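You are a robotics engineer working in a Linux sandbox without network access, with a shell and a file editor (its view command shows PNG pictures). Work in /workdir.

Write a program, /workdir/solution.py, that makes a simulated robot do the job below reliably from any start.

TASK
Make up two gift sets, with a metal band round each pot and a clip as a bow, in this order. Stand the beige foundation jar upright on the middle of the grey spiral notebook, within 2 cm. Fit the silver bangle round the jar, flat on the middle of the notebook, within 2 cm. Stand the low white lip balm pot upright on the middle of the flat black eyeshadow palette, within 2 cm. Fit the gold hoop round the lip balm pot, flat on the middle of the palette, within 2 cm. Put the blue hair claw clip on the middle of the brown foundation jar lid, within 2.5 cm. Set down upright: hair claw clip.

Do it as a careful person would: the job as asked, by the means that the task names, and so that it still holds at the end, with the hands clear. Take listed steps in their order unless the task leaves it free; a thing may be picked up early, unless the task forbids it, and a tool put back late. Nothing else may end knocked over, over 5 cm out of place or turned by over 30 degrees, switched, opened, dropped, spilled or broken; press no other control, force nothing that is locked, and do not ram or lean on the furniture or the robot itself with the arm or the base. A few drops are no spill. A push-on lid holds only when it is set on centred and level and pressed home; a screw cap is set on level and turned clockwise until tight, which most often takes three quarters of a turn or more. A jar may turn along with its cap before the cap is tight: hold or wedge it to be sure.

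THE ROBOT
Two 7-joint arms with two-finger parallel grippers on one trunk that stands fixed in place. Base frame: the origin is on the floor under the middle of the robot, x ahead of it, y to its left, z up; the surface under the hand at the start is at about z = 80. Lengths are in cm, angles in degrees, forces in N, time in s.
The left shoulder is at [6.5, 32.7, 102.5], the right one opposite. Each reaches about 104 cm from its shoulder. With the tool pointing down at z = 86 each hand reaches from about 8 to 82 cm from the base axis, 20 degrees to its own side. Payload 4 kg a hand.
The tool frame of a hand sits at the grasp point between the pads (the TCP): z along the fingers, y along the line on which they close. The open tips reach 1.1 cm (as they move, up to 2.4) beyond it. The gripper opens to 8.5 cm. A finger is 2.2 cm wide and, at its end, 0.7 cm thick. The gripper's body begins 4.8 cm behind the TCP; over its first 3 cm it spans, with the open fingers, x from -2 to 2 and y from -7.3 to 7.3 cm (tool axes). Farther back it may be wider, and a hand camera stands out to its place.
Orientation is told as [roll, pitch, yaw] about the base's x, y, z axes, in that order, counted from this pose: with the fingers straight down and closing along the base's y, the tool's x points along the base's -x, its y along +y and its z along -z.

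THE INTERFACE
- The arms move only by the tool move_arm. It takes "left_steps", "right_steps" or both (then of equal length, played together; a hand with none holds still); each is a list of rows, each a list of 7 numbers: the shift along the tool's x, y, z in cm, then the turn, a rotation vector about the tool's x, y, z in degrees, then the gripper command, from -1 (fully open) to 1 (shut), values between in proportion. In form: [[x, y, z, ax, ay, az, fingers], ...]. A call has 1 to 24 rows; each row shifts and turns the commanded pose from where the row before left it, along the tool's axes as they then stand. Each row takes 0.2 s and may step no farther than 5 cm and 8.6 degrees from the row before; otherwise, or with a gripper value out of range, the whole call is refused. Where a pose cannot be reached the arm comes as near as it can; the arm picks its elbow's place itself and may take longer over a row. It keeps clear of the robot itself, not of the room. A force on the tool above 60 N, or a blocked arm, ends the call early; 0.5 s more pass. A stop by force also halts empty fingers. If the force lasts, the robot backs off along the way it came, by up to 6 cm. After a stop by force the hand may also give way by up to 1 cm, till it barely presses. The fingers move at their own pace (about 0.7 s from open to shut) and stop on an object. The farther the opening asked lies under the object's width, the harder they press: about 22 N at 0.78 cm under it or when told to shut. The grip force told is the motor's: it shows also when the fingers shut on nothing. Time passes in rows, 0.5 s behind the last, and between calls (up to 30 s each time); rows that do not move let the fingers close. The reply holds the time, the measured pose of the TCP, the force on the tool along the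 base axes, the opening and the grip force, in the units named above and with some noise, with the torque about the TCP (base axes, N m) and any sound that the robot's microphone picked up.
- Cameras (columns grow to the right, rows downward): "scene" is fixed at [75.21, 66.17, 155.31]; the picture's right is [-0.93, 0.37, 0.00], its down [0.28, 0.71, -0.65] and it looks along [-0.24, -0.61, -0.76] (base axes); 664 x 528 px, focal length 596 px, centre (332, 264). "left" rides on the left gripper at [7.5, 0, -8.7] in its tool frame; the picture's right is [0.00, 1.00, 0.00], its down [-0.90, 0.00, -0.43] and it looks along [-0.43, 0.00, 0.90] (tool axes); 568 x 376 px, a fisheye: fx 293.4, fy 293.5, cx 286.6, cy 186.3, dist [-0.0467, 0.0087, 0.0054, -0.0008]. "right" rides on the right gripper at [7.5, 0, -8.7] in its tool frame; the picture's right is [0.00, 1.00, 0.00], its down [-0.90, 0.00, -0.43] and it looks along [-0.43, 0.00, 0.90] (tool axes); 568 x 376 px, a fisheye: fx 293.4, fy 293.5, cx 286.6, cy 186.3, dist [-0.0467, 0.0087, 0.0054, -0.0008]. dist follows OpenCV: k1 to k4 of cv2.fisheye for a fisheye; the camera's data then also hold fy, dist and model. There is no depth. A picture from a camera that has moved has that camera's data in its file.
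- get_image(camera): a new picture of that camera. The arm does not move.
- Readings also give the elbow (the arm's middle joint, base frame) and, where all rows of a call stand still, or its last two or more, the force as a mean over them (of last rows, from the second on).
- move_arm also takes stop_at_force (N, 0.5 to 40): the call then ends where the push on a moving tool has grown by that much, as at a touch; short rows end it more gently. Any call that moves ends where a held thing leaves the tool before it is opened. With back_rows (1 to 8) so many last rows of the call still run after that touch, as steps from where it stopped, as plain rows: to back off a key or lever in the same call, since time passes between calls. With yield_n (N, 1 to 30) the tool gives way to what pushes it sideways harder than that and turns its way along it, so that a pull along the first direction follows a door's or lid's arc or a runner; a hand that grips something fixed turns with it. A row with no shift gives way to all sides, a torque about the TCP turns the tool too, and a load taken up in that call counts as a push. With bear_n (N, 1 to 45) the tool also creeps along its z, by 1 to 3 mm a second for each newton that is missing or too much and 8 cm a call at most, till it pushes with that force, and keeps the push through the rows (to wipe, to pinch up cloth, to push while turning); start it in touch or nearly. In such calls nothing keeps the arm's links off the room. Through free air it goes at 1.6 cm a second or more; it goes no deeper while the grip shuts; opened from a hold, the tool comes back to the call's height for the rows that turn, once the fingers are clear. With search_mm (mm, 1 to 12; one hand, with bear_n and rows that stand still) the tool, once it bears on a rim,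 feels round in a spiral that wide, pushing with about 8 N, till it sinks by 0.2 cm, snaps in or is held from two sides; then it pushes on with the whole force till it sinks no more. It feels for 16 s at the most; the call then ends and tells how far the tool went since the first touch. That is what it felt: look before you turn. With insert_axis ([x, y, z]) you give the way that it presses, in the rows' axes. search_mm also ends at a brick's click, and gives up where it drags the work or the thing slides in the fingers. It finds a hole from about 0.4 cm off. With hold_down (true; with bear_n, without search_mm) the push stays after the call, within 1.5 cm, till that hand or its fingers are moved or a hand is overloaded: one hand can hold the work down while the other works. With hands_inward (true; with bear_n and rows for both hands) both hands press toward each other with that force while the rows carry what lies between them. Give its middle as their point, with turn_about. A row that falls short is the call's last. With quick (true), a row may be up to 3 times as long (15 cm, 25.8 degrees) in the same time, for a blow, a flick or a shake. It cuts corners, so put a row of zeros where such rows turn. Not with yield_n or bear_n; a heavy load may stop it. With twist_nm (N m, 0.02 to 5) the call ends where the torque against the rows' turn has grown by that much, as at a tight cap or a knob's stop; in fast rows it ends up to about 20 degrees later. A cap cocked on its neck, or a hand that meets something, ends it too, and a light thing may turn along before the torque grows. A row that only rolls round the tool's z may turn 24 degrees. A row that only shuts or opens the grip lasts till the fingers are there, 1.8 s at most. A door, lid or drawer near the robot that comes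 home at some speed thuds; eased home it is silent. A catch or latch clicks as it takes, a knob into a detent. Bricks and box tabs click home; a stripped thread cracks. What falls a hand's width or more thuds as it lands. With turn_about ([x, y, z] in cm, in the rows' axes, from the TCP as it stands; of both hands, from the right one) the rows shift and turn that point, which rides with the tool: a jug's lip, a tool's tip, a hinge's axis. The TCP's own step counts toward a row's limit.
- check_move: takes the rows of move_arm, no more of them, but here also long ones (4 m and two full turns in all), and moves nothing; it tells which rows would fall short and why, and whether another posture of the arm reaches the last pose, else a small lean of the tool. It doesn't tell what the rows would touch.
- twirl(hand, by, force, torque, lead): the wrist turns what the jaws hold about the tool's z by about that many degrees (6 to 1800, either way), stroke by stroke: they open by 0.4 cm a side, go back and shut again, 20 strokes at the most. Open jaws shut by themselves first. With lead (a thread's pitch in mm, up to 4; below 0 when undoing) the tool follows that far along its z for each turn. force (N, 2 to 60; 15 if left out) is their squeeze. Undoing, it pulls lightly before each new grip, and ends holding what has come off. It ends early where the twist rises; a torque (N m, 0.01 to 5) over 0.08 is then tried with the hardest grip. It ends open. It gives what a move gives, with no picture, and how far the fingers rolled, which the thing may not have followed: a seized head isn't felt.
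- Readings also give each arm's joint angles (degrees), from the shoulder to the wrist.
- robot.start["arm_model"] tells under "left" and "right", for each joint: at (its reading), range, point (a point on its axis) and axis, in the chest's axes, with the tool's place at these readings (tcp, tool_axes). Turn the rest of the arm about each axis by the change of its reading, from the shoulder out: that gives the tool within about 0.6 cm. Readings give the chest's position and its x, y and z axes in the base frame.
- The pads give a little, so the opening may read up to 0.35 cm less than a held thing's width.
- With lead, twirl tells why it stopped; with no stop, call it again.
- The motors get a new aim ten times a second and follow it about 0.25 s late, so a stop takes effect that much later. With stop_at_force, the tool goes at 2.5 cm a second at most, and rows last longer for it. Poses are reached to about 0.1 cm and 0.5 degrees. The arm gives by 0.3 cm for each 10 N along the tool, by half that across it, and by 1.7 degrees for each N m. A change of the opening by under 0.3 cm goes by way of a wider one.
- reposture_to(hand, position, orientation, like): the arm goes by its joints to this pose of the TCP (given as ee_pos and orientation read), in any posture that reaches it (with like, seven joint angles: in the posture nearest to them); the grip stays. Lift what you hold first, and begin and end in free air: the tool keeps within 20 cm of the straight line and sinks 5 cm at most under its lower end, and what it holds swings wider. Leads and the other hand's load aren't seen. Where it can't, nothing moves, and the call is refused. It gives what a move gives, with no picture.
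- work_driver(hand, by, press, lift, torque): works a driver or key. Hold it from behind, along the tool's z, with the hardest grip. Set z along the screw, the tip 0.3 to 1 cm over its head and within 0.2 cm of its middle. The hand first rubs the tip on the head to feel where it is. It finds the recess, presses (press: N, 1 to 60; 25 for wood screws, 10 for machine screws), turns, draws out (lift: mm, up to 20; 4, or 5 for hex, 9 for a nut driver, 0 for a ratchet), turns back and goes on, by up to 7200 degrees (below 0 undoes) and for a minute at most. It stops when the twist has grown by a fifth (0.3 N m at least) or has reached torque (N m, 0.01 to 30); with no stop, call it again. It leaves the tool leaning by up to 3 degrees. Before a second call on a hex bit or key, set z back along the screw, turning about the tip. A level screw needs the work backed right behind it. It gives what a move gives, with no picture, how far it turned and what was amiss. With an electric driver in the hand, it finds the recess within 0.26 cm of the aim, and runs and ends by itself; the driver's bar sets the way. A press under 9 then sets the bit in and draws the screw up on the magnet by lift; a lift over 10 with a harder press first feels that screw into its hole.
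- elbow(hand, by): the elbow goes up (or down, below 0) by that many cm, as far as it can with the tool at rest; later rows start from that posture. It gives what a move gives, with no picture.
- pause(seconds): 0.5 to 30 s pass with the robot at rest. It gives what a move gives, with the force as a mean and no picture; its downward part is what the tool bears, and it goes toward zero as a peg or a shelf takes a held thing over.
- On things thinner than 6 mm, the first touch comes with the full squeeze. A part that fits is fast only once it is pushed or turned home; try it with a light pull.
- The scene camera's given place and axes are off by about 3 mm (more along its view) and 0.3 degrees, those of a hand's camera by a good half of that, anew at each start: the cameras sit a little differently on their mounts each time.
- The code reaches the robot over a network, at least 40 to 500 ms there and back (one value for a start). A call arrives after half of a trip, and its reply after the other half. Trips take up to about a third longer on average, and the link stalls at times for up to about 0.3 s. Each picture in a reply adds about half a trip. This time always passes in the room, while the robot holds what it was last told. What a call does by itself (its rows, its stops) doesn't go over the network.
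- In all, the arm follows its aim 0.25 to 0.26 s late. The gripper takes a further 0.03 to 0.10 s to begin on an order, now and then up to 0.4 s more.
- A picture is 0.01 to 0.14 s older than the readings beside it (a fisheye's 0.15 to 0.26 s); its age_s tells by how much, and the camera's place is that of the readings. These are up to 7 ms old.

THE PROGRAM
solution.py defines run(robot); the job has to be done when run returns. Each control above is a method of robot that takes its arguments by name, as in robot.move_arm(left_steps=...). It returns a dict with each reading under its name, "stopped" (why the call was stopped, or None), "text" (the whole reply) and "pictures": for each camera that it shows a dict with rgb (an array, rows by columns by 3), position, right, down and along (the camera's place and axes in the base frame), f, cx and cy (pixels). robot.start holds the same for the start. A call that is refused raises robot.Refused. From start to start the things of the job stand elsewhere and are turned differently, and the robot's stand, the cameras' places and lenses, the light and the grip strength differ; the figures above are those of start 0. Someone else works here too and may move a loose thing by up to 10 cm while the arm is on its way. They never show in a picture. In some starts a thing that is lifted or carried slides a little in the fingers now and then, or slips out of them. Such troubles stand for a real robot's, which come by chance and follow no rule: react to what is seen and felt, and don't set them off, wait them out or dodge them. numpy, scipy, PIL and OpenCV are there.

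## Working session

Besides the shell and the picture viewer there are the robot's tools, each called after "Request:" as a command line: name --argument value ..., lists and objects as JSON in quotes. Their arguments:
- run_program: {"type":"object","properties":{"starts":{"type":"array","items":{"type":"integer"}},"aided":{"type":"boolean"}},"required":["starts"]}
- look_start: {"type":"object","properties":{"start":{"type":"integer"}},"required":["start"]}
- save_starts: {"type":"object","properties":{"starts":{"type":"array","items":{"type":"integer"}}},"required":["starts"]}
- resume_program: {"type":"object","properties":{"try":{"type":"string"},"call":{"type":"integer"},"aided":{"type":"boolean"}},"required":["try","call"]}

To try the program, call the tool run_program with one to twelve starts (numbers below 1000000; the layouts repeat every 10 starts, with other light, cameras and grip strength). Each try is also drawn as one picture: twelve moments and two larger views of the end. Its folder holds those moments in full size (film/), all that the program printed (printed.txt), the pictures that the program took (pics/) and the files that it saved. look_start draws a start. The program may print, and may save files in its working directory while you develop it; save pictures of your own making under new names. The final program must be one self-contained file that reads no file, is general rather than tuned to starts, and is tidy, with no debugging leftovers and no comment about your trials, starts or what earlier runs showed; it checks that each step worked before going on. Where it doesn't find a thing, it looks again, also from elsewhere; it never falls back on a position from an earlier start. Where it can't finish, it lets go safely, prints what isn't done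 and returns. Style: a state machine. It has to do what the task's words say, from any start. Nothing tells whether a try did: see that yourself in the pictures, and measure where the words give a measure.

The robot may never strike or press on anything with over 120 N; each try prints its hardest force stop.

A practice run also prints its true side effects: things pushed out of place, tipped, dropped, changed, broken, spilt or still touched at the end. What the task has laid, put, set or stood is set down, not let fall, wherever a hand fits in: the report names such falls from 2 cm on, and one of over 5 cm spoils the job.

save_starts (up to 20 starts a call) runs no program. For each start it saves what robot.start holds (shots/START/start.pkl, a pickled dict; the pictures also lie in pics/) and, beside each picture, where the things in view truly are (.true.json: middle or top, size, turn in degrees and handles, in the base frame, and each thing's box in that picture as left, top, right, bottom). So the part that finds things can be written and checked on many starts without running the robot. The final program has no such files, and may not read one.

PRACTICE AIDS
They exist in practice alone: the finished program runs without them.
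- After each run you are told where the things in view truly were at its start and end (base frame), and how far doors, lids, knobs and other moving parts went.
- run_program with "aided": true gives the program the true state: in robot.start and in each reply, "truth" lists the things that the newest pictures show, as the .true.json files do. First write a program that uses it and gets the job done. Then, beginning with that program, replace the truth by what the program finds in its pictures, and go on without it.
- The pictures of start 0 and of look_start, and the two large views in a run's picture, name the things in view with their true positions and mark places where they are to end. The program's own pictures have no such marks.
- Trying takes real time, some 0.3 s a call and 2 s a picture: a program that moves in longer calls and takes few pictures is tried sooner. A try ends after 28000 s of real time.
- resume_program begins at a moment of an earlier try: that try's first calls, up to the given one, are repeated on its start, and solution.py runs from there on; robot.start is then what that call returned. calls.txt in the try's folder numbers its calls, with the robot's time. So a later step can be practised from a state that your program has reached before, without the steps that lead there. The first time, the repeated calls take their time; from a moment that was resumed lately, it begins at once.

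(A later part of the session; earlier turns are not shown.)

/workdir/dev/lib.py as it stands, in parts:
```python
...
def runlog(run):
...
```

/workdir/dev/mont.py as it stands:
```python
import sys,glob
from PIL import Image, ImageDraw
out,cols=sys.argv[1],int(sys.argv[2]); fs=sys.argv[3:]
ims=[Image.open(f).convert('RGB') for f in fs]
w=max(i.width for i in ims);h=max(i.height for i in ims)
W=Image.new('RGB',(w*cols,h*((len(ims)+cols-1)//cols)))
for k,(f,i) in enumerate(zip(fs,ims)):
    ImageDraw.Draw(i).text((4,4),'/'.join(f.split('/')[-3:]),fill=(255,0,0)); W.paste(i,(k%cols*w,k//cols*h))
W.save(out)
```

Request:
run_program --starts '[5,6,7,8,9,10]' --aided true

```text
start 5: the program ran to its end; ended at 240 s after 208 calls; force stops 0; side effects: none; picture: runs/006_start5/film.png
truly, at the start (base frame, cm): foundation jar middle [73.5, 33.9, 82.8], turned -120.0 degrees; spiral notebook middle [48.5, -1.7, 80.7], turned -135.0 degrees; bangle middle [60.6, 7.4, 80.2], turned 61.0 degrees; lip balm pot middle [71.6, 29.3, 81.1], turned -125.0 degrees; eyeshadow palette middle [55.5, 18.0, 80.4], turned -135.0 degrees; hoop earring middle [74.6, -4.9, 80.2], turned -166.0 degrees; hair claw clip middle [66.6, 16.6, 81.6], turned -125.0 degrees; foundation jar lid middle [73.5, 33.9, 84.7], turned -120.0 degrees; notebook cover middle [49.2, -1.8, 81.0], turned to -0.0 degrees (shut 0.0, open 180.0); eyeshadow palette lid middle [55.5, 18.0, 81.3], turned to -0.0 degrees (shut 0.0, open 120.0); perfume bottle cap middle [67.2, 24.4, 85.9], turned -120.0 degrees; perfume bottle middle [67.2, 24.4, 83.1], turned -120.0 degrees; hair cream tube middle [75.7, 24.4, 96.7], turned -117.0 degrees; lip balm pot lid middle [71.6, 29.3, 82.1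], turned -125.0 degrees; hair claw clip middle [68.9, 20.0, 81.2], turned -147.0 degrees; hair claw jaw middle [67.6, 15.8, 81.4], turned to -0.0 degrees (shut 0.0, open 50.0)
truly, at the end (base frame, cm): foundation jar middle [48.6, -1.8, 83.9], turned -89.0 degrees; spiral notebook middle [48.5, -1.7, 80.7], turned -135.0 degrees; bangle middle [48.5, -1.7, 81.3], turned 46.0 degrees; lip balm pot middle [55.6, 17.9, 82.6], turned -120.0 degrees; eyeshadow palette middle [55.5, 18.0, 80.4], turned -135.0 degrees; hoop earring middle [55.6, 17.8, 81.7], turned -160.0 degrees; hair claw clip middle [49.0, -1.3, 88.7], turned 141.0 degrees; foundation jar lid middle [48.6, -1.8, 85.8], turned -89.0 degrees; lip balm pot lid middle [55.6, 17.9, 83.6], turned -120.0 degrees; eyeshadow palette lid middle [55.5, 18.0, 81.3], turned to -0.0 degrees (shut 0.0, open 120.0); perfume bottle cap middle [67.2, 24.4, 85.9], turned -120.0 degrees; perfume bottle middle [67.2, 24.4, 83.1], turned -120.0 degrees; hair cream tube middle [75.7, 24.4, 96.7], turned -117.0 degrees; hair claw jaw middle [48.2, -2.3, 88.5], turned to -0.0 degrees (shut 0.0, open 50.0); hair claw clip middle [68.9, 20.0, 81.2], turned -147.0 degrees; hair claw jaw middle [69.4, 19.1, 80.9], turned to -0.0 degrees (shut 0.0, open 50.0)
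truly, parts that move: notebook cover turns from 0 (shut) to 180 (open) degrees: -0 at the start, -0 to -0 on the way, -0 at the end; eyeshadow palette lid turns from 0 (shut) to 120 (open) degrees: -0 at the start, -0 to -0 on the way, -0 at the end; hair claw jaw turns from 0 (shut) to 50 (open) degrees: -0 at the start, -0 to -0 on the way, -0 at the end; hair claw jaw turns from 0 (shut) to 50 (open) degrees: -0 at the start, -0 to -0 on the way, -0 at the end; hair claw jaw turns from 0 (shut) to 50 (open) degrees: -0 at the start, -0 to -0 on the way, -0 at the end; hair claw jaw turns from 0 (shut) to 50 (open) degrees: -0 at the start, -0 to -0 on the way, -0 at the end; trinket box lid turns from 0 (shut) to 110 (open) degrees: 21.8 at the start, 21.8 to 21.8 on the way, 21.8 at the end; hair cream tube flip lid turns from 0 (shut) to 150 (open) degrees: -0 at the start, -0 to -0 on the way, -0 at the end
## MOVED hoop earring [74.6, -4.9, 80.2] -> [79.4, -0.5, 80.2] 0 -166.0 -168.0
## moved at pre

start 6: the program ran to its end; ended at 298 s after 267 calls; force stops 1, the hardest at 60 N; side effects: trinket box lid was changed; picture: runs/006_start6/film.png
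truly, at the start (base frame, cm): foundation jar middle [69.9, 37.4, 82.8], turned -120.0 degrees; spiral notebook middle [54.1, -8.6, 80.7], turned 50.0 degrees; bangle middle [64.3, 10.0, 80.2], turned -8.0 degrees; lip balm pot middle [68.0, 32.8, 81.1], turned -125.0 degrees; eyeshadow palette middle [51.8, 18.7, 80.4], turned -49.0 degrees; hoop earring middle [74.5, 0.6, 80.2], turned 141.0 degrees; hair claw clip middle [63.0, 20.1, 81.6], turned -125.0 degrees; foundation jar lid middle [69.9, 37.4, 84.7], turned -120.0 degrees; notebook cover middle [53.3, -8.5, 81.0], turned to -0.0 degrees (shut 0.0, open 180.0); eyeshadow palette lid middle [51.7, 18.7, 81.3], turned to -0.0 degrees (shut 0.0, open 120.0); hair claw jaw middle [64.0, 19.4, 81.4], turned to -0.0 degrees (shut 0.0, open 50.0); hair claw jaw middle [69.7, 17.8, 81.0], turned to -0.0 degrees (shut 0.0, open 50.0)
truly, at the end (base frame, cm): foundation jar middle [54.2, -8.7, 83.9], turned -91.0 degrees; spiral notebook middle [54.1, -8.6, 80.7], turned 50.0 degrees; bangle middle [54.2, -8.7, 81.3], turned -27.0 degrees; lip balm pot middle [51.8, 18.7, 82.6], turned -120.0 degrees; eyeshadow palette middle [51.8, 18.7, 80.4], turned -49.0 degrees; hoop earring middle [52.0, 18.8, 81.7], turned -123.0 degrees; hair claw clip middle [54.5, -8.1, 88.7], turned 140.0 degrees; foundation jar lid middle [54.2, -8.7, 85.8], turned -91.0 degrees; lip balm pot lid middle [51.8, 18.7, 83.6], turned -120.0 degrees; eyeshadow palette lid middle [51.7, 18.7, 81.3], turned to -0.0 degrees (shut 0.0, open 120.0); perfume bottle cap middle [63.6, 28.0, 85.9], turned -120.0 degrees; hair cream tube middle [72.1, 27.9, 96.7], turned -117.0 degrees; perfume bottle middle [63.6, 28.0, 83.1], turned -120.0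 degrees; hair claw clip middle [65.4, 23.6, 81.2], turned -147.0 degrees; hair claw jaw middle [65.9, 22.7, 80.9], turned to -0.0 degrees (shut 0.0, open 50.0); lipstick cap middle [70.3, 22.5, 85.0], turned -115.0 degrees
truly, parts that move: notebook cover turns from 0 (shut) to 180 (open) degrees: -0 at the start, -0 to -0 on the way, -0 at the end; eyeshadow palette lid turns from 0 (shut) to 120 (open) degrees: -0 at the start, -0 to -0 on the way, -0 at the end; hair claw jaw turns from 0 (shut) to 50 (open) degrees: -0 at the start, -0 to -0 on the way, -0 at the end; hair claw jaw turns from 0 (shut) to 50 (open) degrees: -0 at the start, -0 to -0 on the way, -0 at the end; hair claw jaw turns from 0 (shut) to 50 (open) degrees: -0 at the start, -0 to -0 on the way, -0 at the end; hair claw jaw turns from 0 (shut) to 50 (open) degrees: -0 at the start, -0 to -0 on the way, -0 at the end; trinket box lid turns from 0 (shut) to 110 (open) degrees: 21.8 at the start, 17.4 to 65 on the way, 65 at the end; hair cream tube flip lid turns from 0 (shut) to 150 (open) degrees: -0 at the start, -0 to -0 on the way, -0 at the end
## LOST bangle [64.8, 10.8, 80.2] 0 hand [64.64  9.8  90.42] stopped in row 3 (left hand): the held thing left the tool; the commanded pose is now the measured 
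## MOVED hoop earring [74.5, 0.6, 80.2] -> [78.8, 5.2, 80.2] 0 141.0 136.0
## moved at pre
## MOVED trinket box [82.6, 14.7, 82.9] -> [83.9, 15.8, 82.9] 0 157.0 154.0
## LOST hoop earring [79.7, 3.7, 80.2] 180 hand [78.08  4.49 83.47] None

start 7: the program ran to its end; ended at 266 s after 245 calls; force stops 0; side effects: none; picture: runs/006_start7/film.png
truly, at the start (base frame, cm): foundation jar middle [77.0, 37.4, 82.8], turned -120.0 degrees; spiral notebook middle [52.0, 1.9, 80.7], turned -135.0 degrees; bangle middle [76.9, -2.6, 80.2], turned 167.0 degrees; lip balm pot middle [75.1, 32.8, 81.1], turned -125.0 degrees; eyeshadow palette middle [59.3, 19.8, 80.4], turned 35.0 degrees; hoop earring middle [66.5, 12.5, 80.2], turned 96.0 degrees; hair claw clip middle [70.1, 20.1, 81.6], turned -125.0 degrees; foundation jar lid middle [77.0, 37.4, 84.7], turned -120.0 degrees; notebook cover middle [52.7, 1.7, 81.0], turned to -0.0 degrees (shut 0.0, open 180.0); eyeshadow palette lid middle [59.3, 19.8, 81.3], turned to -0.0 degrees (shut 0.0, open 120.0); perfume bottle cap middle [70.7, 28.0, 85.9], turned -120.0 degrees; perfume bottle middle [70.7, 28.0, 83.1], turned -120.0 degrees; hair cream tube middle [79.2, 27.9, 96.7], turned -117.0 degrees; lip balm pot lid middle [75.1, 32.8, 82.1], turned -125.0 degrees; hair claw clip middle [72.4, 23.6, 81.2], turned -147.0 degrees
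truly, at the end (base frame, cm): foundation jar middle [52.0, 1.9, 83.9], turned -84.0 degrees; spiral notebook middle [52.0, 1.9, 80.7], turned -135.0 degrees; bangle middle [52.0, 2.0, 81.3], turned 160.0 degrees; lip balm pot middle [59.3, 19.8, 82.6], turned -120.0 degrees; eyeshadow palette middle [59.3, 19.8, 80.4], turned 35.0 degrees; hoop earring middle [65.3, 10.0, 80.2], turned 94.0 degrees; hair claw clip middle [52.4, 2.4, 88.7], turned 146.0 degrees; foundation jar lid middle [52.0, 1.9, 85.8], turned -84.0 degrees; lip balm pot lid middle [59.3, 19.8, 83.6], turned -120.0 degrees; eyeshadow palette lid middle [59.3, 19.8, 81.3], turned to -0.0 degrees (shut 0.0, open 120.0); hair claw jaw middle [51.6, 1.3, 88.5], turned to -0.0 degrees (shut 0.0, open 50.0); perfume bottle cap middle [70.7, 28.0, 85.9], turned -120.0 degrees; perfume bottle middle [70.7, 28.0, 83.1], turned -120.0 degrees; hair cream tube middle [79.2, 27.9, 96.7], turned -117.0 degrees; notebook cover middle [52.7, 1.7, 81.0], turned to -0.0 degrees (shut 0.0, open 180.0); hair claw clip middle [72.4, 23.6, 81.2], turned -147.0 degrees
truly, parts that move: notebook cover turns from 0 (shut) to 180 (open) degrees: -0 at the start, -0 to -0 on the way, -0 at the end; eyeshadow palette lid turns from 0 (shut) to 120 (open) degrees: -0 at the start, -0 to -0 on the way, -0 at the end; hair claw jaw turns from 0 (shut) to 50 (open) degrees: -0 at the start, -0 to -0 on the way, -0 at the end; hair claw jaw turns from 0 (shut) to 50 (open) degrees: -0 at the start, -0 to -0 on the way, -0 at the end; hair claw jaw turns from 0 (shut) to 50 (open) degrees: -0 at the start, -0 to -0 on the way, -0 at the end; hair claw jaw turns from 0 (shut) to 50 (open) degrees: -0 at the start, -0 to -0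 on the way, -0 at the end; trinket box lid turns from 0 (shut) to 110 (open) degrees: 21.8 at the start, 21.8 to 21.8 on the way, 21.8 at the end; hair cream tube flip lid turns from 0 (shut) to 150 (open) degrees: -0 at the start, -0 to -0 on the way, -0 at the end
## LOST hoop earring [66.9, 13.1, 80.2] 0 hand [66.65 12.49 83.62] None
## LOST hoop earring [67.1, 13.5, 80.2] 0 hand [67.   13.02 83.7 ] None
## MOVED hoop earring [67.1, 13.5, 80.2] -> [64.6, 8.8, 80.2] 0 93.0 94.0
## moved at pre
## LOST hoop earring [65.3, 10.0, 80.2] 0 hand [64.69  8.75 83.59] None

start 8: the program ran to its end; ended at 247 s after 259 calls; force stops 0; side effects: none; picture: runs/006_start8/film.png
truly, at the start (base frame, cm): foundation jar middle [73.5, 33.9, 82.8], turned -120.0 degrees; spiral notebook middle [48.5, -1.7, 80.7], turned -135.0 degrees; bangle middle [69.7, -7.1, 80.2], turned -26.0 degrees; lip balm pot middle [71.6, 29.3, 81.1], turned -125.0 degrees; eyeshadow palette middle [55.5, 18.0, 80.4], turned -135.0 degrees; hoop earring middle [77.3, -0.8, 80.2], turned -175.0 degrees; hair claw clip middle [66.5, 16.6, 81.6], turned -125.0 degrees; foundation jar lid middle [73.5, 33.9, 84.7], turned -120.0 degrees; notebook cover middle [49.2, -1.8, 81.0], turned to -0.0 degrees (shut 0.0, open 180.0); eyeshadow palette lid middle [55.5, 18.1, 81.3], turned to -0.0 degrees (shut 0.0, open 120.0); perfume bottle cap middle [67.2, 24.4, 85.9], turned -120.0 degrees; perfume bottle middle [67.2, 24.4, 83.1], turned -120.0 degrees; hair cream tube middle [75.7, 24.4, 96.7], turned -117.0 degrees; lip balm pot lid middle [71.6, 29.3, 82.1], turned -125.0 degrees; hair claw clip middle [68.9, 20.1, 81.2], turned -147.0 degrees; hair claw jaw middle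 [67.6, 15.9, 81.4], turned to -0.0 degrees (shut 0.0, open 50.0)
truly, at the end (base frame, cm): foundation jar middle [48.5, -1.7, 83.9], turned -89.0 degrees; spiral notebook middle [48.5, -1.7, 80.7], turned -135.0 degrees; bangle middle [48.4, -1.5, 81.3], turned -32.0 degrees; lip balm pot middle [55.4, 17.0, 82.6], turned -119.0 degrees; eyeshadow palette middle [55.6, 18.0, 80.4], turned -135.0 degrees; hoop earring middle [55.5, 17.3, 81.7], turned 88.0 degrees; hair claw clip middle [48.9, -1.3, 88.7], turned 141.0 degrees; foundation jar lid middle [48.5, -1.7, 85.8], turned -89.0 degrees; lip balm pot lid middle [55.4, 17.0, 83.6], turned -119.0 degrees; eyeshadow palette lid middle [55.6, 18.0, 81.3], turned to -0.0 degrees (shut 0.0, open 120.0); perfume bottle cap middle [67.2, 24.4, 85.9], turned -120.0 degrees; perfume bottle middle [67.2, 24.4, 83.1], turned -120.0 degrees; hair cream tube middle [75.7, 24.4, 96.7], turned -117.0 degrees; hair claw jaw middle [48.1, -2.3, 88.5], turned to -0.0 degrees (shut 0.0, open 50.0); hair claw clip middle [68.9, 20.1, 81.2], turned -147.0 degrees; hair claw jaw middle [69.4, 19.2, 80.9], turned to -0.0 degrees (shut 0.0, open 50.0)
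truly, parts that move: notebook cover turns from 0 (shut) to 180 (open) degrees: -0 at the start, -0 to -0 on the way, -0 at the end; eyeshadow palette lid turns from 0 (shut) to 120 (open) degrees: -0 at the start, -0 to -0 on the way, -0 at the end; hair claw jaw turns from 0 (shut) to 50 (open) degrees: -0 at the start, -0 to -0 on the way, -0 at the end; hair claw jaw turns from 0 (shut) to 50 (open) degrees: -0 at the start, -0 to -0 on the way, -0 at the end; hair claw jaw turns from 0 (shut) to 50 (open) degrees: -0 at the start, -0 to -0 on the way, -0 at the end; hair claw jaw turns from 0 (shut) to 50 (open) degrees: -0 at the start, -0 to -0 on the way, -0 at the end; trinket box lid turns from 0 (shut) to 110 (open) degrees: 21.8 at the start, 21.8 to 21.8 on the way, 21.8 at the end; hair cream tube flip lid turns from 0 (shut) to 150 (open) degrees: -0 at the start, -0 to -0 on the way, -0 at the end
## LOST hoop earring [55.3, 17.2, 83.4] 36 hand [55.41 18.1  89.05] stopped in row 2 (left hand): the held thing left the tool; the commanded pose is now the me
## MOVED lip balm pot [55.6, 18.0, 82.6] -> [55.6, 17.3, 82.6] 0 -120.0 -120.0
## LOST hoop earring [55.4, 17.0, 82.9] 26 hand [55.47 17.18 84.39] stopped in row 2 (left hand): the held thing left the tool; the commanded pose is now the me
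## MOVED hoop earring [55.4, 17.0, 82.9] -> [55.4, 17.2, 81.7] 0 89.0 88.0
## LOST hoop earring [55.5, 17.3, 81.7] 0 hand [55.41 17.01 87.61] None

start 9: the program ran to its end; ended at 366 s after 285 calls; force stops 0; side effects: none; picture: runs/006_start9/film.png
truly, at the start (base frame, cm): foundation jar middle [73.5, 33.9, 82.8], turned -120.0 degrees; spiral notebook middle [56.8, -9.9, 80.7], turned 131.0 degrees; bangle middle [66.7, 5.4, 80.2], turned 53.0 degrees; lip balm pot middle [71.6, 29.3, 81.1], turned -125.0 degrees; eyeshadow palette middle [55.5, 18.0, 80.4], turned -135.0 degrees; hoop earring middle [75.6, -2.6, 80.2], turned 5.0 degrees; hair claw clip middle [66.6, 16.6, 81.6], turned -125.0 degrees; foundation jar lid middle [73.5, 33.9, 84.7], turned -120.0 degrees; eyeshadow palette lid middle [55.5, 18.0, 81.3], turned to -0.0 degrees (shut 0.0, open 120.0); perfume bottle cap middle [67.2, 24.4, 85.9], turned -120.0 degrees; notebook cover middle [56.6, -10.6, 81.0], turned to -0.0 degrees (shut 0.0, open 180.0); perfume bottle middle [67.2, 24.4, 83.1], turned -120.0 degrees; hair cream tube middle [75.7, 24.4, 96.7], turned -117.0 degrees; lip balm pot lid middle [71.6, 29.3, 82.1], turned -125.0 degrees; hair claw clip middle [68.9, 20.0, 81.2], turned -147.0 degrees; hair claw jaw middle [67.6, 15.8, 81.4], turned to -0.0 degrees (shut 0.0, open 50.0)
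truly, at the end (base frame, cm): foundation jar middle [57.0, -9.9, 83.9], turned -90.0 degrees; spiral notebook middle [56.9, -9.8, 80.7], turned 131.0 degrees; bangle middle [64.2, 2.0, 81.2], turned 46.0 degrees; lip balm pot middle [55.6, 17.9, 82.6], turned -119.0 degrees; eyeshadow palette middle [55.5, 18.0, 80.4], turned -135.0 degrees; hoop earring middle [75.5, -5.0, 80.2], turned 8.0 degrees; hair claw clip middle [57.4, -9.4, 88.7], turned 140.0 degrees; foundation jar lid middle [57.0, -9.9, 85.8], turned -90.0 degrees; lip balm pot lid middle [55.6, 17.9, 83.6], turned -119.0 degrees; eyeshadow palette lid middle [55.5, 18.0, 81.3], turned to -0.0 degrees (shut 0.0, open 120.0); perfume bottle cap middle [67.2, 24.4, 85.9], turned -120.0 degrees; perfume bottle middle [67.2, 24.4, 83.1], turned -120.0 degrees; hair cream tube middle [75.7, 24.4, 96.7], turned -117.0 degrees; hair claw jaw middle [56.5, -10.4, 88.5], turned to -0.0 degrees (shut 0.0, open 50.0); hair claw clip middle [68.9, 20.0, 81.2], turned -147.0 degrees; hair claw jaw middle [69.4, 19.1, 80.9], turned to -0.0 degrees (shut 0.0, open 50.0)
truly, parts that move: eyeshadow palette lid turns from 0 (shut) to 120 (open) degrees: -0 at the start, -0 to -0 on the way, -0 at the end; notebook cover turns from 0 (shut) to 180 (open) degrees: -0 at the start, -0 to -0 on the way, -0 at the end; hair claw jaw turns from 0 (shut) to 50 (open) degrees: -0 at the start, -0 to -0 on the way, -0 at the end; hair claw jaw turns from 0 (shut) to 50 (open) degrees: -0 at the start, -0 to -0 on the way, -0 at the end; hair claw jaw turns from 0 (shut) to 50 (open) degrees: -0 at the start, -0 to -0 on the way, -0 at the end; hair claw jaw turns from 0 (shut) to 50 (open) degrees: -0 at the start, -0 to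 -0 on the way, -0 at the end; trinket box lid turns from 0 (shut) to 110 (open) degrees: 21.8 at the start, 21.8 to 21.8 on the way, 21.8 at the end; hair cream tube flip lid turns from 0 (shut) to 150 (open) degrees: -0 at the start, -0 to -0 on the way, -0 at the end
## LOST bangle [63.7, 1.3, 81.4] 18 hand [58.74 -7.46 93.72] stopped in row 7 (left hand): the held thing left the tool; the commanded pose is now the measured 
## LOST bangle [64.0, 1.6, 81.3] 17 hand [64.08  1.1  83.9 ] None
## LOST bangle [64.2, 2.0, 81.2] 15 hand [64.28  1.49 83.85] None
## LOST hoop earring [75.7, -3.0, 80.2] 0 hand [75.46 -2.49 83.5 ] None
## LOST hoop earring [75.6, -4.0, 80.2] 0 hand [75.62 -2.92 83.68] None
## LOST hoop earring [75.5, -5.0, 80.2] 0 hand [75.47 -3.93 82.88] stopped in row 2 (left hand): the held thing left the tool; the commanded pose is now the mea

start 10: the program ran to its end; ended at 229 s after 205 calls; force stops 0; side effects: none; picture: runs/006_start10/film.png
truly, at the start (base frame, cm): foundation jar middle [73.5, 33.9, 82.8], turned -120.0 degrees; spiral notebook middle [48.5, -1.7, 80.7], turned -135.0 degrees; bangle middle [63.3, 7.4, 80.2], turned -65.0 degrees; lip balm pot middle [71.6, 29.3, 81.1], turned -125.0 degrees; eyeshadow palette middle [54.9, 15.9, 80.4], turned 67.0 degrees; hoop earring middle [72.7, 2.1, 80.2], turned -64.0 degrees; hair claw clip middle [66.6, 16.6, 81.6], turned -125.0 degrees; foundation jar lid middle [73.5, 33.9, 84.7], turned -120.0 degrees; notebook cover middle [49.2, -1.8, 81.0], turned to -0.0 degrees (shut 0.0, open 180.0); perfume bottle cap middle [67.2, 24.4, 85.9], turned -120.0 degrees; hair cream tube middle [75.7, 24.4, 96.7], turned -117.0 degrees; eyeshadow palette lid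 middle [55.0, 15.9, 81.3], turned to -0.0 degrees (shut 0.0, open 120.0); perfume bottle middle [67.2, 24.4, 83.1], turned -120.0 degrees; lip balm pot lid middle [71.6, 29.3, 82.1], turned -125.0 degrees; hair claw clip middle [68.9, 20.0, 81.2], turned -147.0 degrees; lipstick cap middle [73.8, 19.0, 85.0], turned -115.0 degrees
truly, at the end (base frame, cm): foundation jar middle [48.6, -1.8, 83.9], turned -90.0 degrees; spiral notebook middle [48.5, -1.7, 80.7], turned -135.0 degrees; bangle middle [48.4, -1.7, 81.3], turned -81.0 degrees; lip balm pot middle [54.9, 15.8, 82.6], turned -119.0 degrees; eyeshadow palette middle [54.9, 15.9, 80.4], turned 67.0 degrees; hoop earring middle [54.9, 15.9, 81.7], turned -59.0 degrees; hair claw clip middle [49.0, -1.2, 88.7], turned 141.0 degrees; foundation jar lid middle [48.6, -1.8, 85.8], turned -90.0 degrees; lip balm pot lid middle [54.9, 15.8, 83.6], turned -119.0 degrees; eyeshadow palette lid middle [55.0, 15.9, 81.3], turned to -0.0 degrees (shut 0.0, open 120.0); perfume bottle cap middle [67.2, 24.4, 85.9], turned -120.0 degrees; perfume bottle middle [67.2, 24.4, 83.1], turned -120.0 degrees; hair cream tube middle [75.7, 24.4, 96.7], turned -117.0 degrees; hair claw jaw middle [48.1, -2.2, 88.5], turned to -0.0 degrees (shut 0.0, open 50.0); hair claw clip middle [68.9, 20.0, 81.2], turned -147.0 degrees; hair claw jaw middle [69.4, 19.1, 80.9], turned to -0.0 degrees (shut 0.0, open 50.0)
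truly, parts that move: notebook cover turns from 0 (shut) to 180 (open) degrees: -0 at the start, -0 to -0 on the way, -0 at the end; eyeshadow palette lid turns from 0 (shut) to 120 (open) degrees: -0 at the start, -0 to -0 on the way, -0 at the end; hair claw jaw turns from 0 (shut) to 50 (open) degrees: -0 at the start, -0 to -0 on the way, -0 at the end; hair claw jaw turns from 0 (shut) to 50 (open) degrees: -0 at the start, -0 to -0 on the way, -0 at the end; hair claw jaw turns from 0 (shut) to 50 (open) degrees: -0 at the start, -0 to -0 on the way, -0 at the end; hair claw jaw turns from 0 (shut) to 50 (open) degrees: -0 at the start, -0 to -0 on the way, -0 at the end; trinket box lid turns from 0 (shut) to 110 (open) degrees: 21.8 at the start, 21.8 to 21.8 on the way, 21.8 at the end; hair cream tube flip lid turns from 0 (shut) to 150 (open) degrees: -0 at the start, -0 to -0 on the way, -0 at the end
```

```bash
cd /workdir; f(){ grep -vE '^## trim|^  trim' runs/$1/trace.txt | sed -n "/$2/,/$3/p" | sed -E 's/ q \[[^]]*\]//; s/\[\]$//; s/ err \[[^]]*\] [0-9.]+//; s/ +/ /g' | grep -E "$4" | cut -c1-150; }; for s in 5 6 7 8 9 10; do echo "== $s"; grep -E "^## inhand" runs/006_start$s/trace.txt | grep -v after | sed -E 's/## inhand //; s/ +/ /g; s/ z .*//; s/foundation |lip balm |hair claw | earring//' | tr '\n' ';' | sed -E 's/;held/\nheld/g' | cut -c1-260; echo; done
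```

```text
== 5
held jar [-0.62 -0.03 1.2 ] tilt 0 w 4.68;lifted jar [-0.62 0.01 1.27] tilt 0 w 4.68;high jar [-0.6 0.02 1.25] tilt 0 w 4.68;over jar [-0.6 0.03 1.25] tilt 0 w 4.68
held bangle [-0.95 0. 1.27] tilt 0 w 7.4;lifted bangle [-0.92 -0.05 1.3 ] tilt 0 w 7.4;high bangle [-0.96 -0.04 1.36] tilt 0 w 7.4;over bangle [-0.92 0.01 1.31] tilt 0 w 7.4
held pot [-0.38 -0.03 1.82] tilt 0 w 4.49;lifted pot [-0.38 0.02 1.74] tilt 0 w 4.49;high pot [-0.41 0.01 1.78] tilt 0 w 4.49;over pot [-0.42 0.02 1.78] tilt 0 w 4.49
held hoop [-0.95 0.01 1.8 ] tilt 0 w 5.91;lifted hoop [-0.93 0.04 1.82] tilt 0 w 5.91;high hoop [-0.94 -0. 1.87] tilt 0 w 5.91;over hoop [-0.92 0.03 1.83] tilt 0 w 5.91
held clip [ 0.08 -0.67 1.29] tilt 0 w 2.39;lifted clip [ 0.06 -0.67 1.29] tilt 0 w 2.39;high clip [ 0.04 -0.62 1.26] tilt 1 w 2.39;over clip [ 0.06 -0.59 1.21] tilt 1 w 2.39;

== 6
held jar [-0.71 0.01 1.26] tilt 0 w 4.68;lifted jar [-0.63 -0.03 1.26] tilt 0 w 4.68;high jar [-0.62 0.01 1.3 ] tilt 0 w 4.68;over jar [-0.66 -0.05 1.33] tilt 0 w 4.68
held bangle [-0.86 -0.02 1.38] tilt 0 w 7.19;lifted bangle [-0.84 -0.04 1.44] tilt 0 w 7.19;lost [-4.03 -0.99 9.39] tilt 0 w 6.38
held bangle [-0.89 0.03 1.33] tilt 0 w 7.2;lifted bangle [-0.91 0.01 1.4 ] tilt 0 w 7.2;high bangle [-0.88 -0.02 1.4 ] tilt 0 w 7.2;over bangle [-0.9 0.06 1.34] tilt 0 w 7.2
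held pot [-0.52 0. 1.7 ] tilt 0 w 4.47;lifted pot [-0.45 0.01 1.71] tilt 0 w 4.47;high pot [-0.43 0. 1.73] tilt 0 w 4.47;over pot [-0.41 0.07 1.68] tilt 0 w 4.47
held hoop [1.04 0.21 1.42] tilt 148 w 5.04;lost [-0.14 0.27 3.72] tilt 180 w 4.99
held hoop [-0.88 -0.02 1.89] tilt 180 w 5.85;lifted hoop [-0.94 0. 1.94] tilt 180 w 5.85;high hoop [-0.91 0.05 1.94] tilt 180 w 5.85;over hoop [-0.86 -0.03 1.96] tilt 179 w 5.82
held clip [ 0.01 -0.67 1.22] tilt 0 w 2.38;lifted clip [ 0.04 -0.63 1.21] tilt 0 w 2.38;high clip [-0.01 -0.65 1.18] tilt 1 w 2.38;over clip [ 0.02 -0.58 1.17] tilt 1 w 2.38;

== 7
held jar [-0.61 -0.02 1.28] tilt 0 w 4.71;lifted jar [-0.65 -0.02 1.27] tilt 0 w 4.71;high jar [-0.63 -0.01 1.28] tilt 0 w 4.71;over jar [-0.56 0.02 1.28] tilt 0 w 4.71
held bangle [-0.96 -0.04 1.34] tilt 0 w 7.19;lifted bangle [-0.97 -0.06 1.41] tilt 0 w 7.19;high bangle [-0.95 0.03 1.41] tilt 0 w 7.19;over bangle [-0.93 -0.03 1.41] tilt 0 w 7.19
held pot [-0.51 -0.02 1.78] tilt 0 w 4.49;lifted pot [-0.5 -0. 1.75] tilt 0 w 4.49;high pot [-0.48 0.01 1.84] tilt 0 w 4.49;over pot [-0.49 -0.04 1.78] tilt 0 w 4.49
held hoop [-0.73 -0.71 2.03] tilt 0 w 4.98;lost [-1.24 -0.66 3.19] tilt 0 w 4.98
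held hoop [-0.94 -0.42 2.14] tilt 0 w 5.03;lost [-1.35 -0.49 3.23] tilt 0 w 5.03
held hoop [-0.76 -1.32 2. ] tilt 0 w 5.03;lost [-1.19 -1.39 3.17] tilt 0 w 5.03
held clip [ 0.03 -0.6 1.41] tilt 0 w 2.39;lifted clip [-0.08 -0.61 1.45] tilt 0 w 2.39;high clip [-0.14 -0.63 1.42] tilt 0 w 2.39;over clip [-0.05 -0.65 1.43] tilt 0 w 2.39;

== 8
held jar [-0.69 -0. 1.26] tilt 0 w 4.68;lifted jar [-0.7 0. 1.3] tilt 0 w 4.68;high jar [-0.6 0.01 1.29] tilt 0 w 4.68;over jar [-0.65 -0.01 1.3 ] tilt 0 w 4.68
held bangle [-0.99 -0.01 1.28] tilt 0 w 7.35;lifted bangle [-0.99 -0. 1.35] tilt 0 w 7.35;high bangle [-0.97 -0.01 1.29] tilt 0 w 7.35;over bangle [-0.96 -0.05 1.33] tilt 0 w 7.35
held pot [-0.43 0. 1.69] tilt 0 w 4.48;lifted pot [-0.42 0.01 1.6 ] tilt 0 w 4.48;high pot [-0.45 0.01 1.69] tilt 0 w 4.48;over pot [-0.39 -0.02 1.67] tilt 0 w 4.48
held hoop [-0.95 -0.01 1.82] tilt 0 w 5.99;lifted hoop [-0.92 -0.02 1.83] tilt 0 w 5.99;high hoop [-0.94 0.02 1.82] tilt 0 w 5.99;lost [-2.87 0.91 4.87] tilt 36 w 4.97
held hoop [-0.11 0.2 0.24] tilt 42 w 4.98;lost [-0.56 0.2 1.38] tilt 26 w 5.02
held hoop [-0.87 0.01 1.85] tilt 0 w 5.79;lifted hoop [-0.9 0.06 1.81] tilt 0 w 5.79;high hoop [-0.92 0.02 1.78] tilt 0 w 5.79;lost [-2.22 -0.31 5.48] tilt 0 w 5.06
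held clip [ 0.15 -0.56 1.33] tilt 0 w 2.38;lifted clip [ 0.06 -0.62 1.38] tilt 0 w 2.38;high clip [ 0.15 -0.59 1.31] tilt 0 w 2.38;over clip [ 0.13 -0.57 1.32] tilt 0 w 2.38;

== 9
held jar [-0.63 0. 1.29] tilt 0 w 4.69;lifted jar [-0.63 -0.04 1.28] tilt 0 w 4.69;high jar [-0.65 0. 1.34] tilt 0 w 4.69;over jar [-0.63 -0.02 1.32] tilt 0 w 4.69
held bangle [-0.92 -0.04 1.33] tilt 0 w 7.21;lifted bangle [-0.95 -0.03 1.36] tilt 0 w 7.21;lost [ -5.83 -10. 10.91] tilt 18 w 6.41
held bangle [-1.05 -0.61 1.34] tilt 18 w 6.49;lost [-1.27 -0.39 2.29] tilt 17 w 6.39
held bangle [-0.97 -0.68 1.48] tilt 16 w 6.54;lost [-1.28 -0.4 2.34] tilt 15 w 6.42
held pot [-0.37 -0.04 1.7 ] tilt 0 w 4.5;lifted pot [-0.34 -0.02 1.67] tilt 0 w 4.5;high pot [-0.33 -0. 1.75] tilt 0 w 4.5;over pot [-0.35 -0.04 1.73] tilt 0 w 4.5
held hoop [-0.79 0.33 2.35] tilt 0 w 5.04;lost [-1.36 0.35 3.04] tilt 0 w 4.98
held hoop [-0.77 1. 2.06] tilt 0 w 5.07;lost [-1.43 0.96 3.21] tilt 0 w 5.04
held hoop [-1.03 0.09 1.89] tilt 1 w 5.88;lost [-0.96 0.93 2.56] tilt 0 w 4.99
held clip [-0.12 -0.68 1.35] tilt 0 w 2.4;lifted clip [-0.14 -0.55 1.38] tilt 0 w 2.4;high clip [-0.15 -0.6 1.45] tilt 2 w 2.4;over clip [-0.17 -0.6 1.44] tilt 2 w 2.4;

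== 10
held jar [-0.68 0.03 1.28] tilt 0 w 4.68;lifted jar [-0.7 0.02 1.34] tilt 0 w 4.68;high jar [-0.71 0.04 1.34] tilt 0 w 4.68;over jar [-0.69 -0.01 1.25] tilt 0 w 4.68
held bangle [-1.03 0.03 1.42] tilt 0 w 7.28;lifted bangle [-1.02 0. 1.4 ] tilt 0 w 7.24;high bangle [-1.04 -0.02 1.4 ] tilt 0 w 7.24;over bangle [-1.06 0.03 1.33] tilt 0 w 7.24
held pot [-0.42 -0.02 1.75] tilt 0 w 4.49;lifted pot [-0.36 0.01 1.76] tilt 0 w 4.49;high pot [-0.42 -0. 1.78] tilt 0 w 4.49;over pot [-0.38 0.03 1.76] tilt 0 w 4.49
held hoop [-0.99 -0.04 1.79] tilt 0 w 5.8;lifted hoop [-0.96 -0.01 1.87] tilt 0 w 5.8;high hoop [-0.95 -0.05 1.79] tilt 0 w 5.8;over hoop [-0.96 0. 1.83] tilt 0 w 5.8
held clip [-0.09 -0.64 1.29] tilt 0 w 2.38;lifted clip [-0.05 -0.66 1.31] tilt 0 w 2.38;high clip [-0.04 -0.64 1.34] tilt 0 w 2.38;over clip [-0.02 -0.62 1.34] tilt 0 w 2.38;
```

```bash
cd /workdir; f(){ grep -vE '^## trim|^  trim' runs/$1/trace.txt | sed -n "/$2/,/$3/p" | sed -E 's/ q \[[^]]*\]//; s/\[\]$//; s/ err \[[^]]*\] [0-9.]+//; s/ +/ /g' | grep -E "$4" | cut -c1-150; }; echo 6; f 006_start6 "PICK hoop" "PUT hoop" "down|grip|lift |MOVED|LOST|STOP"; echo 7;  f 006_start7 "PICK hoop" "PICK hair" "down|grip 5|MOVED"; echo 9;  f 006_start9 "PICK hoop" "PICK hair" "down|grip 5|MOVED"; echo 5;  f 006_start5 "PICK hoop" "PUT hoop" "down|grip 5|MOVED"; python3 -c "
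import sys; sys.path.insert(0,'dev')
from lib import *
import os
fs=[]
for r in (6,7,9):
    l=runlog(f'006_start{r}')
    fs+=[e['file'] for e in l if e['tag']=='held hoop earring'][:2]
l=runlog('006_start8'); fs+=[e['file'] for e in l if e['tag'] in('high hoop earring','lost') and e['cam']=='left'][:2]
l=runlog('006_start9'); fs+=[e['file'] for e in l if e['tag'] in('lost',) and e['cam']=='left'][:1]
os.system('python3 dev/mont.py v/a.png 3 '+' '.join(fs))
"
```

```text
6
 grip 7.2 -> 7.28 0.1 [0.1, -0.8, 0.1] [72.56 -1.4 93.86] None
## MOVED hoop earring [74.5, 0.6, 80.2] -> [78.8, 5.2, 80.2] 0 141.0 136.0
 down t 197.8 at [78.63 5.23 85.47] F [-0.9, 0.4, 1.8] w 7.28 0.4 stopped in row 2 (left hand): the force on the tool changed by as much as was asked;
 down t 201.2 at [78.01 4.45 81.95] F [-1.2, -0.5, 2.0] w 7.28 1.4 stopped in row 1 (left hand): the force on the tool changed by as much as was asked
 grip 5.0 -> 5.04 2.7 [-2.2, -1.8, 6.1] [77.95 4.16 82.38] None
## MOVED trinket box [82.6, 14.7, 82.9] -> [83.9, 15.8, 82.9] 0 157.0 154.0
 lift t 205.9 at [78.07 4.5 83.45] F [-0.4, 0.3, 0.1] w 4.99 0.1 
## LOST hoop earring [79.7, 3.7, 80.2] 180 hand [78.08 4.49 83.47] None
 grip 8.5 -> 8.46 0.1 [-0.9, -0.8, -0.8] [78.08 4.49 83.47] None
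 grip 7.2 -> 7.2 0.0 [0.2, -0.3, -0.7] [77.59 1.52 93.95] None
 down t 224.6 at [79.64 3.64 82.88] F [-0.2, 0.3, 0.5] w 7.2 0.1 
 down t 227.4 at [79.52 3.82 82.09] F [0.0, -0.2, 0.6] w 7.2 0.0 
 grip 5.0 -> 5.85 28.6 [-0.5, -0.3, 4.1] [79.55 3.76 82.27] None
 lift t 231.7 at [79.58 3.79 83.65] F [0.3, -0.9, 0.0] w 5.85 29.4 
7
 down t 157.2 at [66.68 12.41 82.84] F [-0.7, -0.4, -0.6] w 7.27 0.0 
 down t 158.2 at [66.63 12.55 82.16] F [-0.3, 0.2, 0.4] w 7.27 0.1 
 grip 5.0 -> 4.98 0.3 [-2.4, -0.4, 3.8] [66.58 12.35 82.35] None
 down t 180.3 at [67.05 13.08 82.93] F [0.3, -0.9, 0.5] w 7.23 0.0 
 down t 181.3 at [66.99 13.04 82.11] F [0.5, -0.2, 0.0] w 7.23 0.2 
 grip 5.0 -> 5.03 0.4 [0.1, -0.6, 5.5] [67.13 13.07 82.54] None
## MOVED hoop earring [67.1, 13.5, 80.2] -> [64.6, 8.8, 80.2] 0 93.0 94.0
 down t 210.2 at [64.76 8.77 82.87] F [-0.6, 0.8, -0.3] w 7.25 0.0 
 down t 211.2 at [64.75 8.89 82.09] F [0.7, 0.3, -0.3] w 7.25 0.0 
 grip 5.0 -> 5.03 0.2 [-1.6, -0.1, 3.9] [64.75 8.8 82.34] None
9
 down t 240.1 at [75.43 -2.54 82.91] F [0.5, -0.4, 0.4] w 7.27 0.0 
 down t 241.2 at [75.33 -2.41 82.13] F [0.3, -0.7, -0.1] w 7.27 0.0 
 grip 5.0 -> 5.04 1.4 [-0.3, 0.7, 4.3] [75.44 -2.44 82.61] None
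 down t 267.0 at [75.52 -2.93 82.83] F [-0.6, -0.7, 0.8] w 7.23 0.1 
 down t 269.2 at [75.64 -2.93 82.18] F [-0.2, -0.2, -0.3] w 7.23 0.0 
 grip 5.0 -> 5.36 0.7 [0.1, 0.0, 3.0] [75.65 -3.02 82.32] None
 down t 295.4 at [75.32 -3.99 83.02] F [0.0, -1.9, -0.2] w 7.26 0.1 
 down t 297.6 at [75.56 -4. 82.07] F [-0.1, 0.7, -0.5] w 7.26 0.1 
 grip 5.0 -> 5.88 34.8 [-1.3, 0.5, 3.3] [75.63 -4.04 82.35] None
5
## MOVED hoop earring [74.6, -4.9, 80.2] -> [79.4, -0.5, 80.2] 0 -166.0 -168.0
 down t 171.8 at [79.21 -0.51 82.91] F [0.3, 0.0, 0.0] w 7.18 0.0 
 down t 172.8 at [79.31 -0.44 82.17] F [0.8, -0.1, 0.6] w 7.18 0.1 
 grip 5.0 -> 5.91 23.1 [-0.7, -0.1, 1.4] [79.26 -0.52 82.23] None
```

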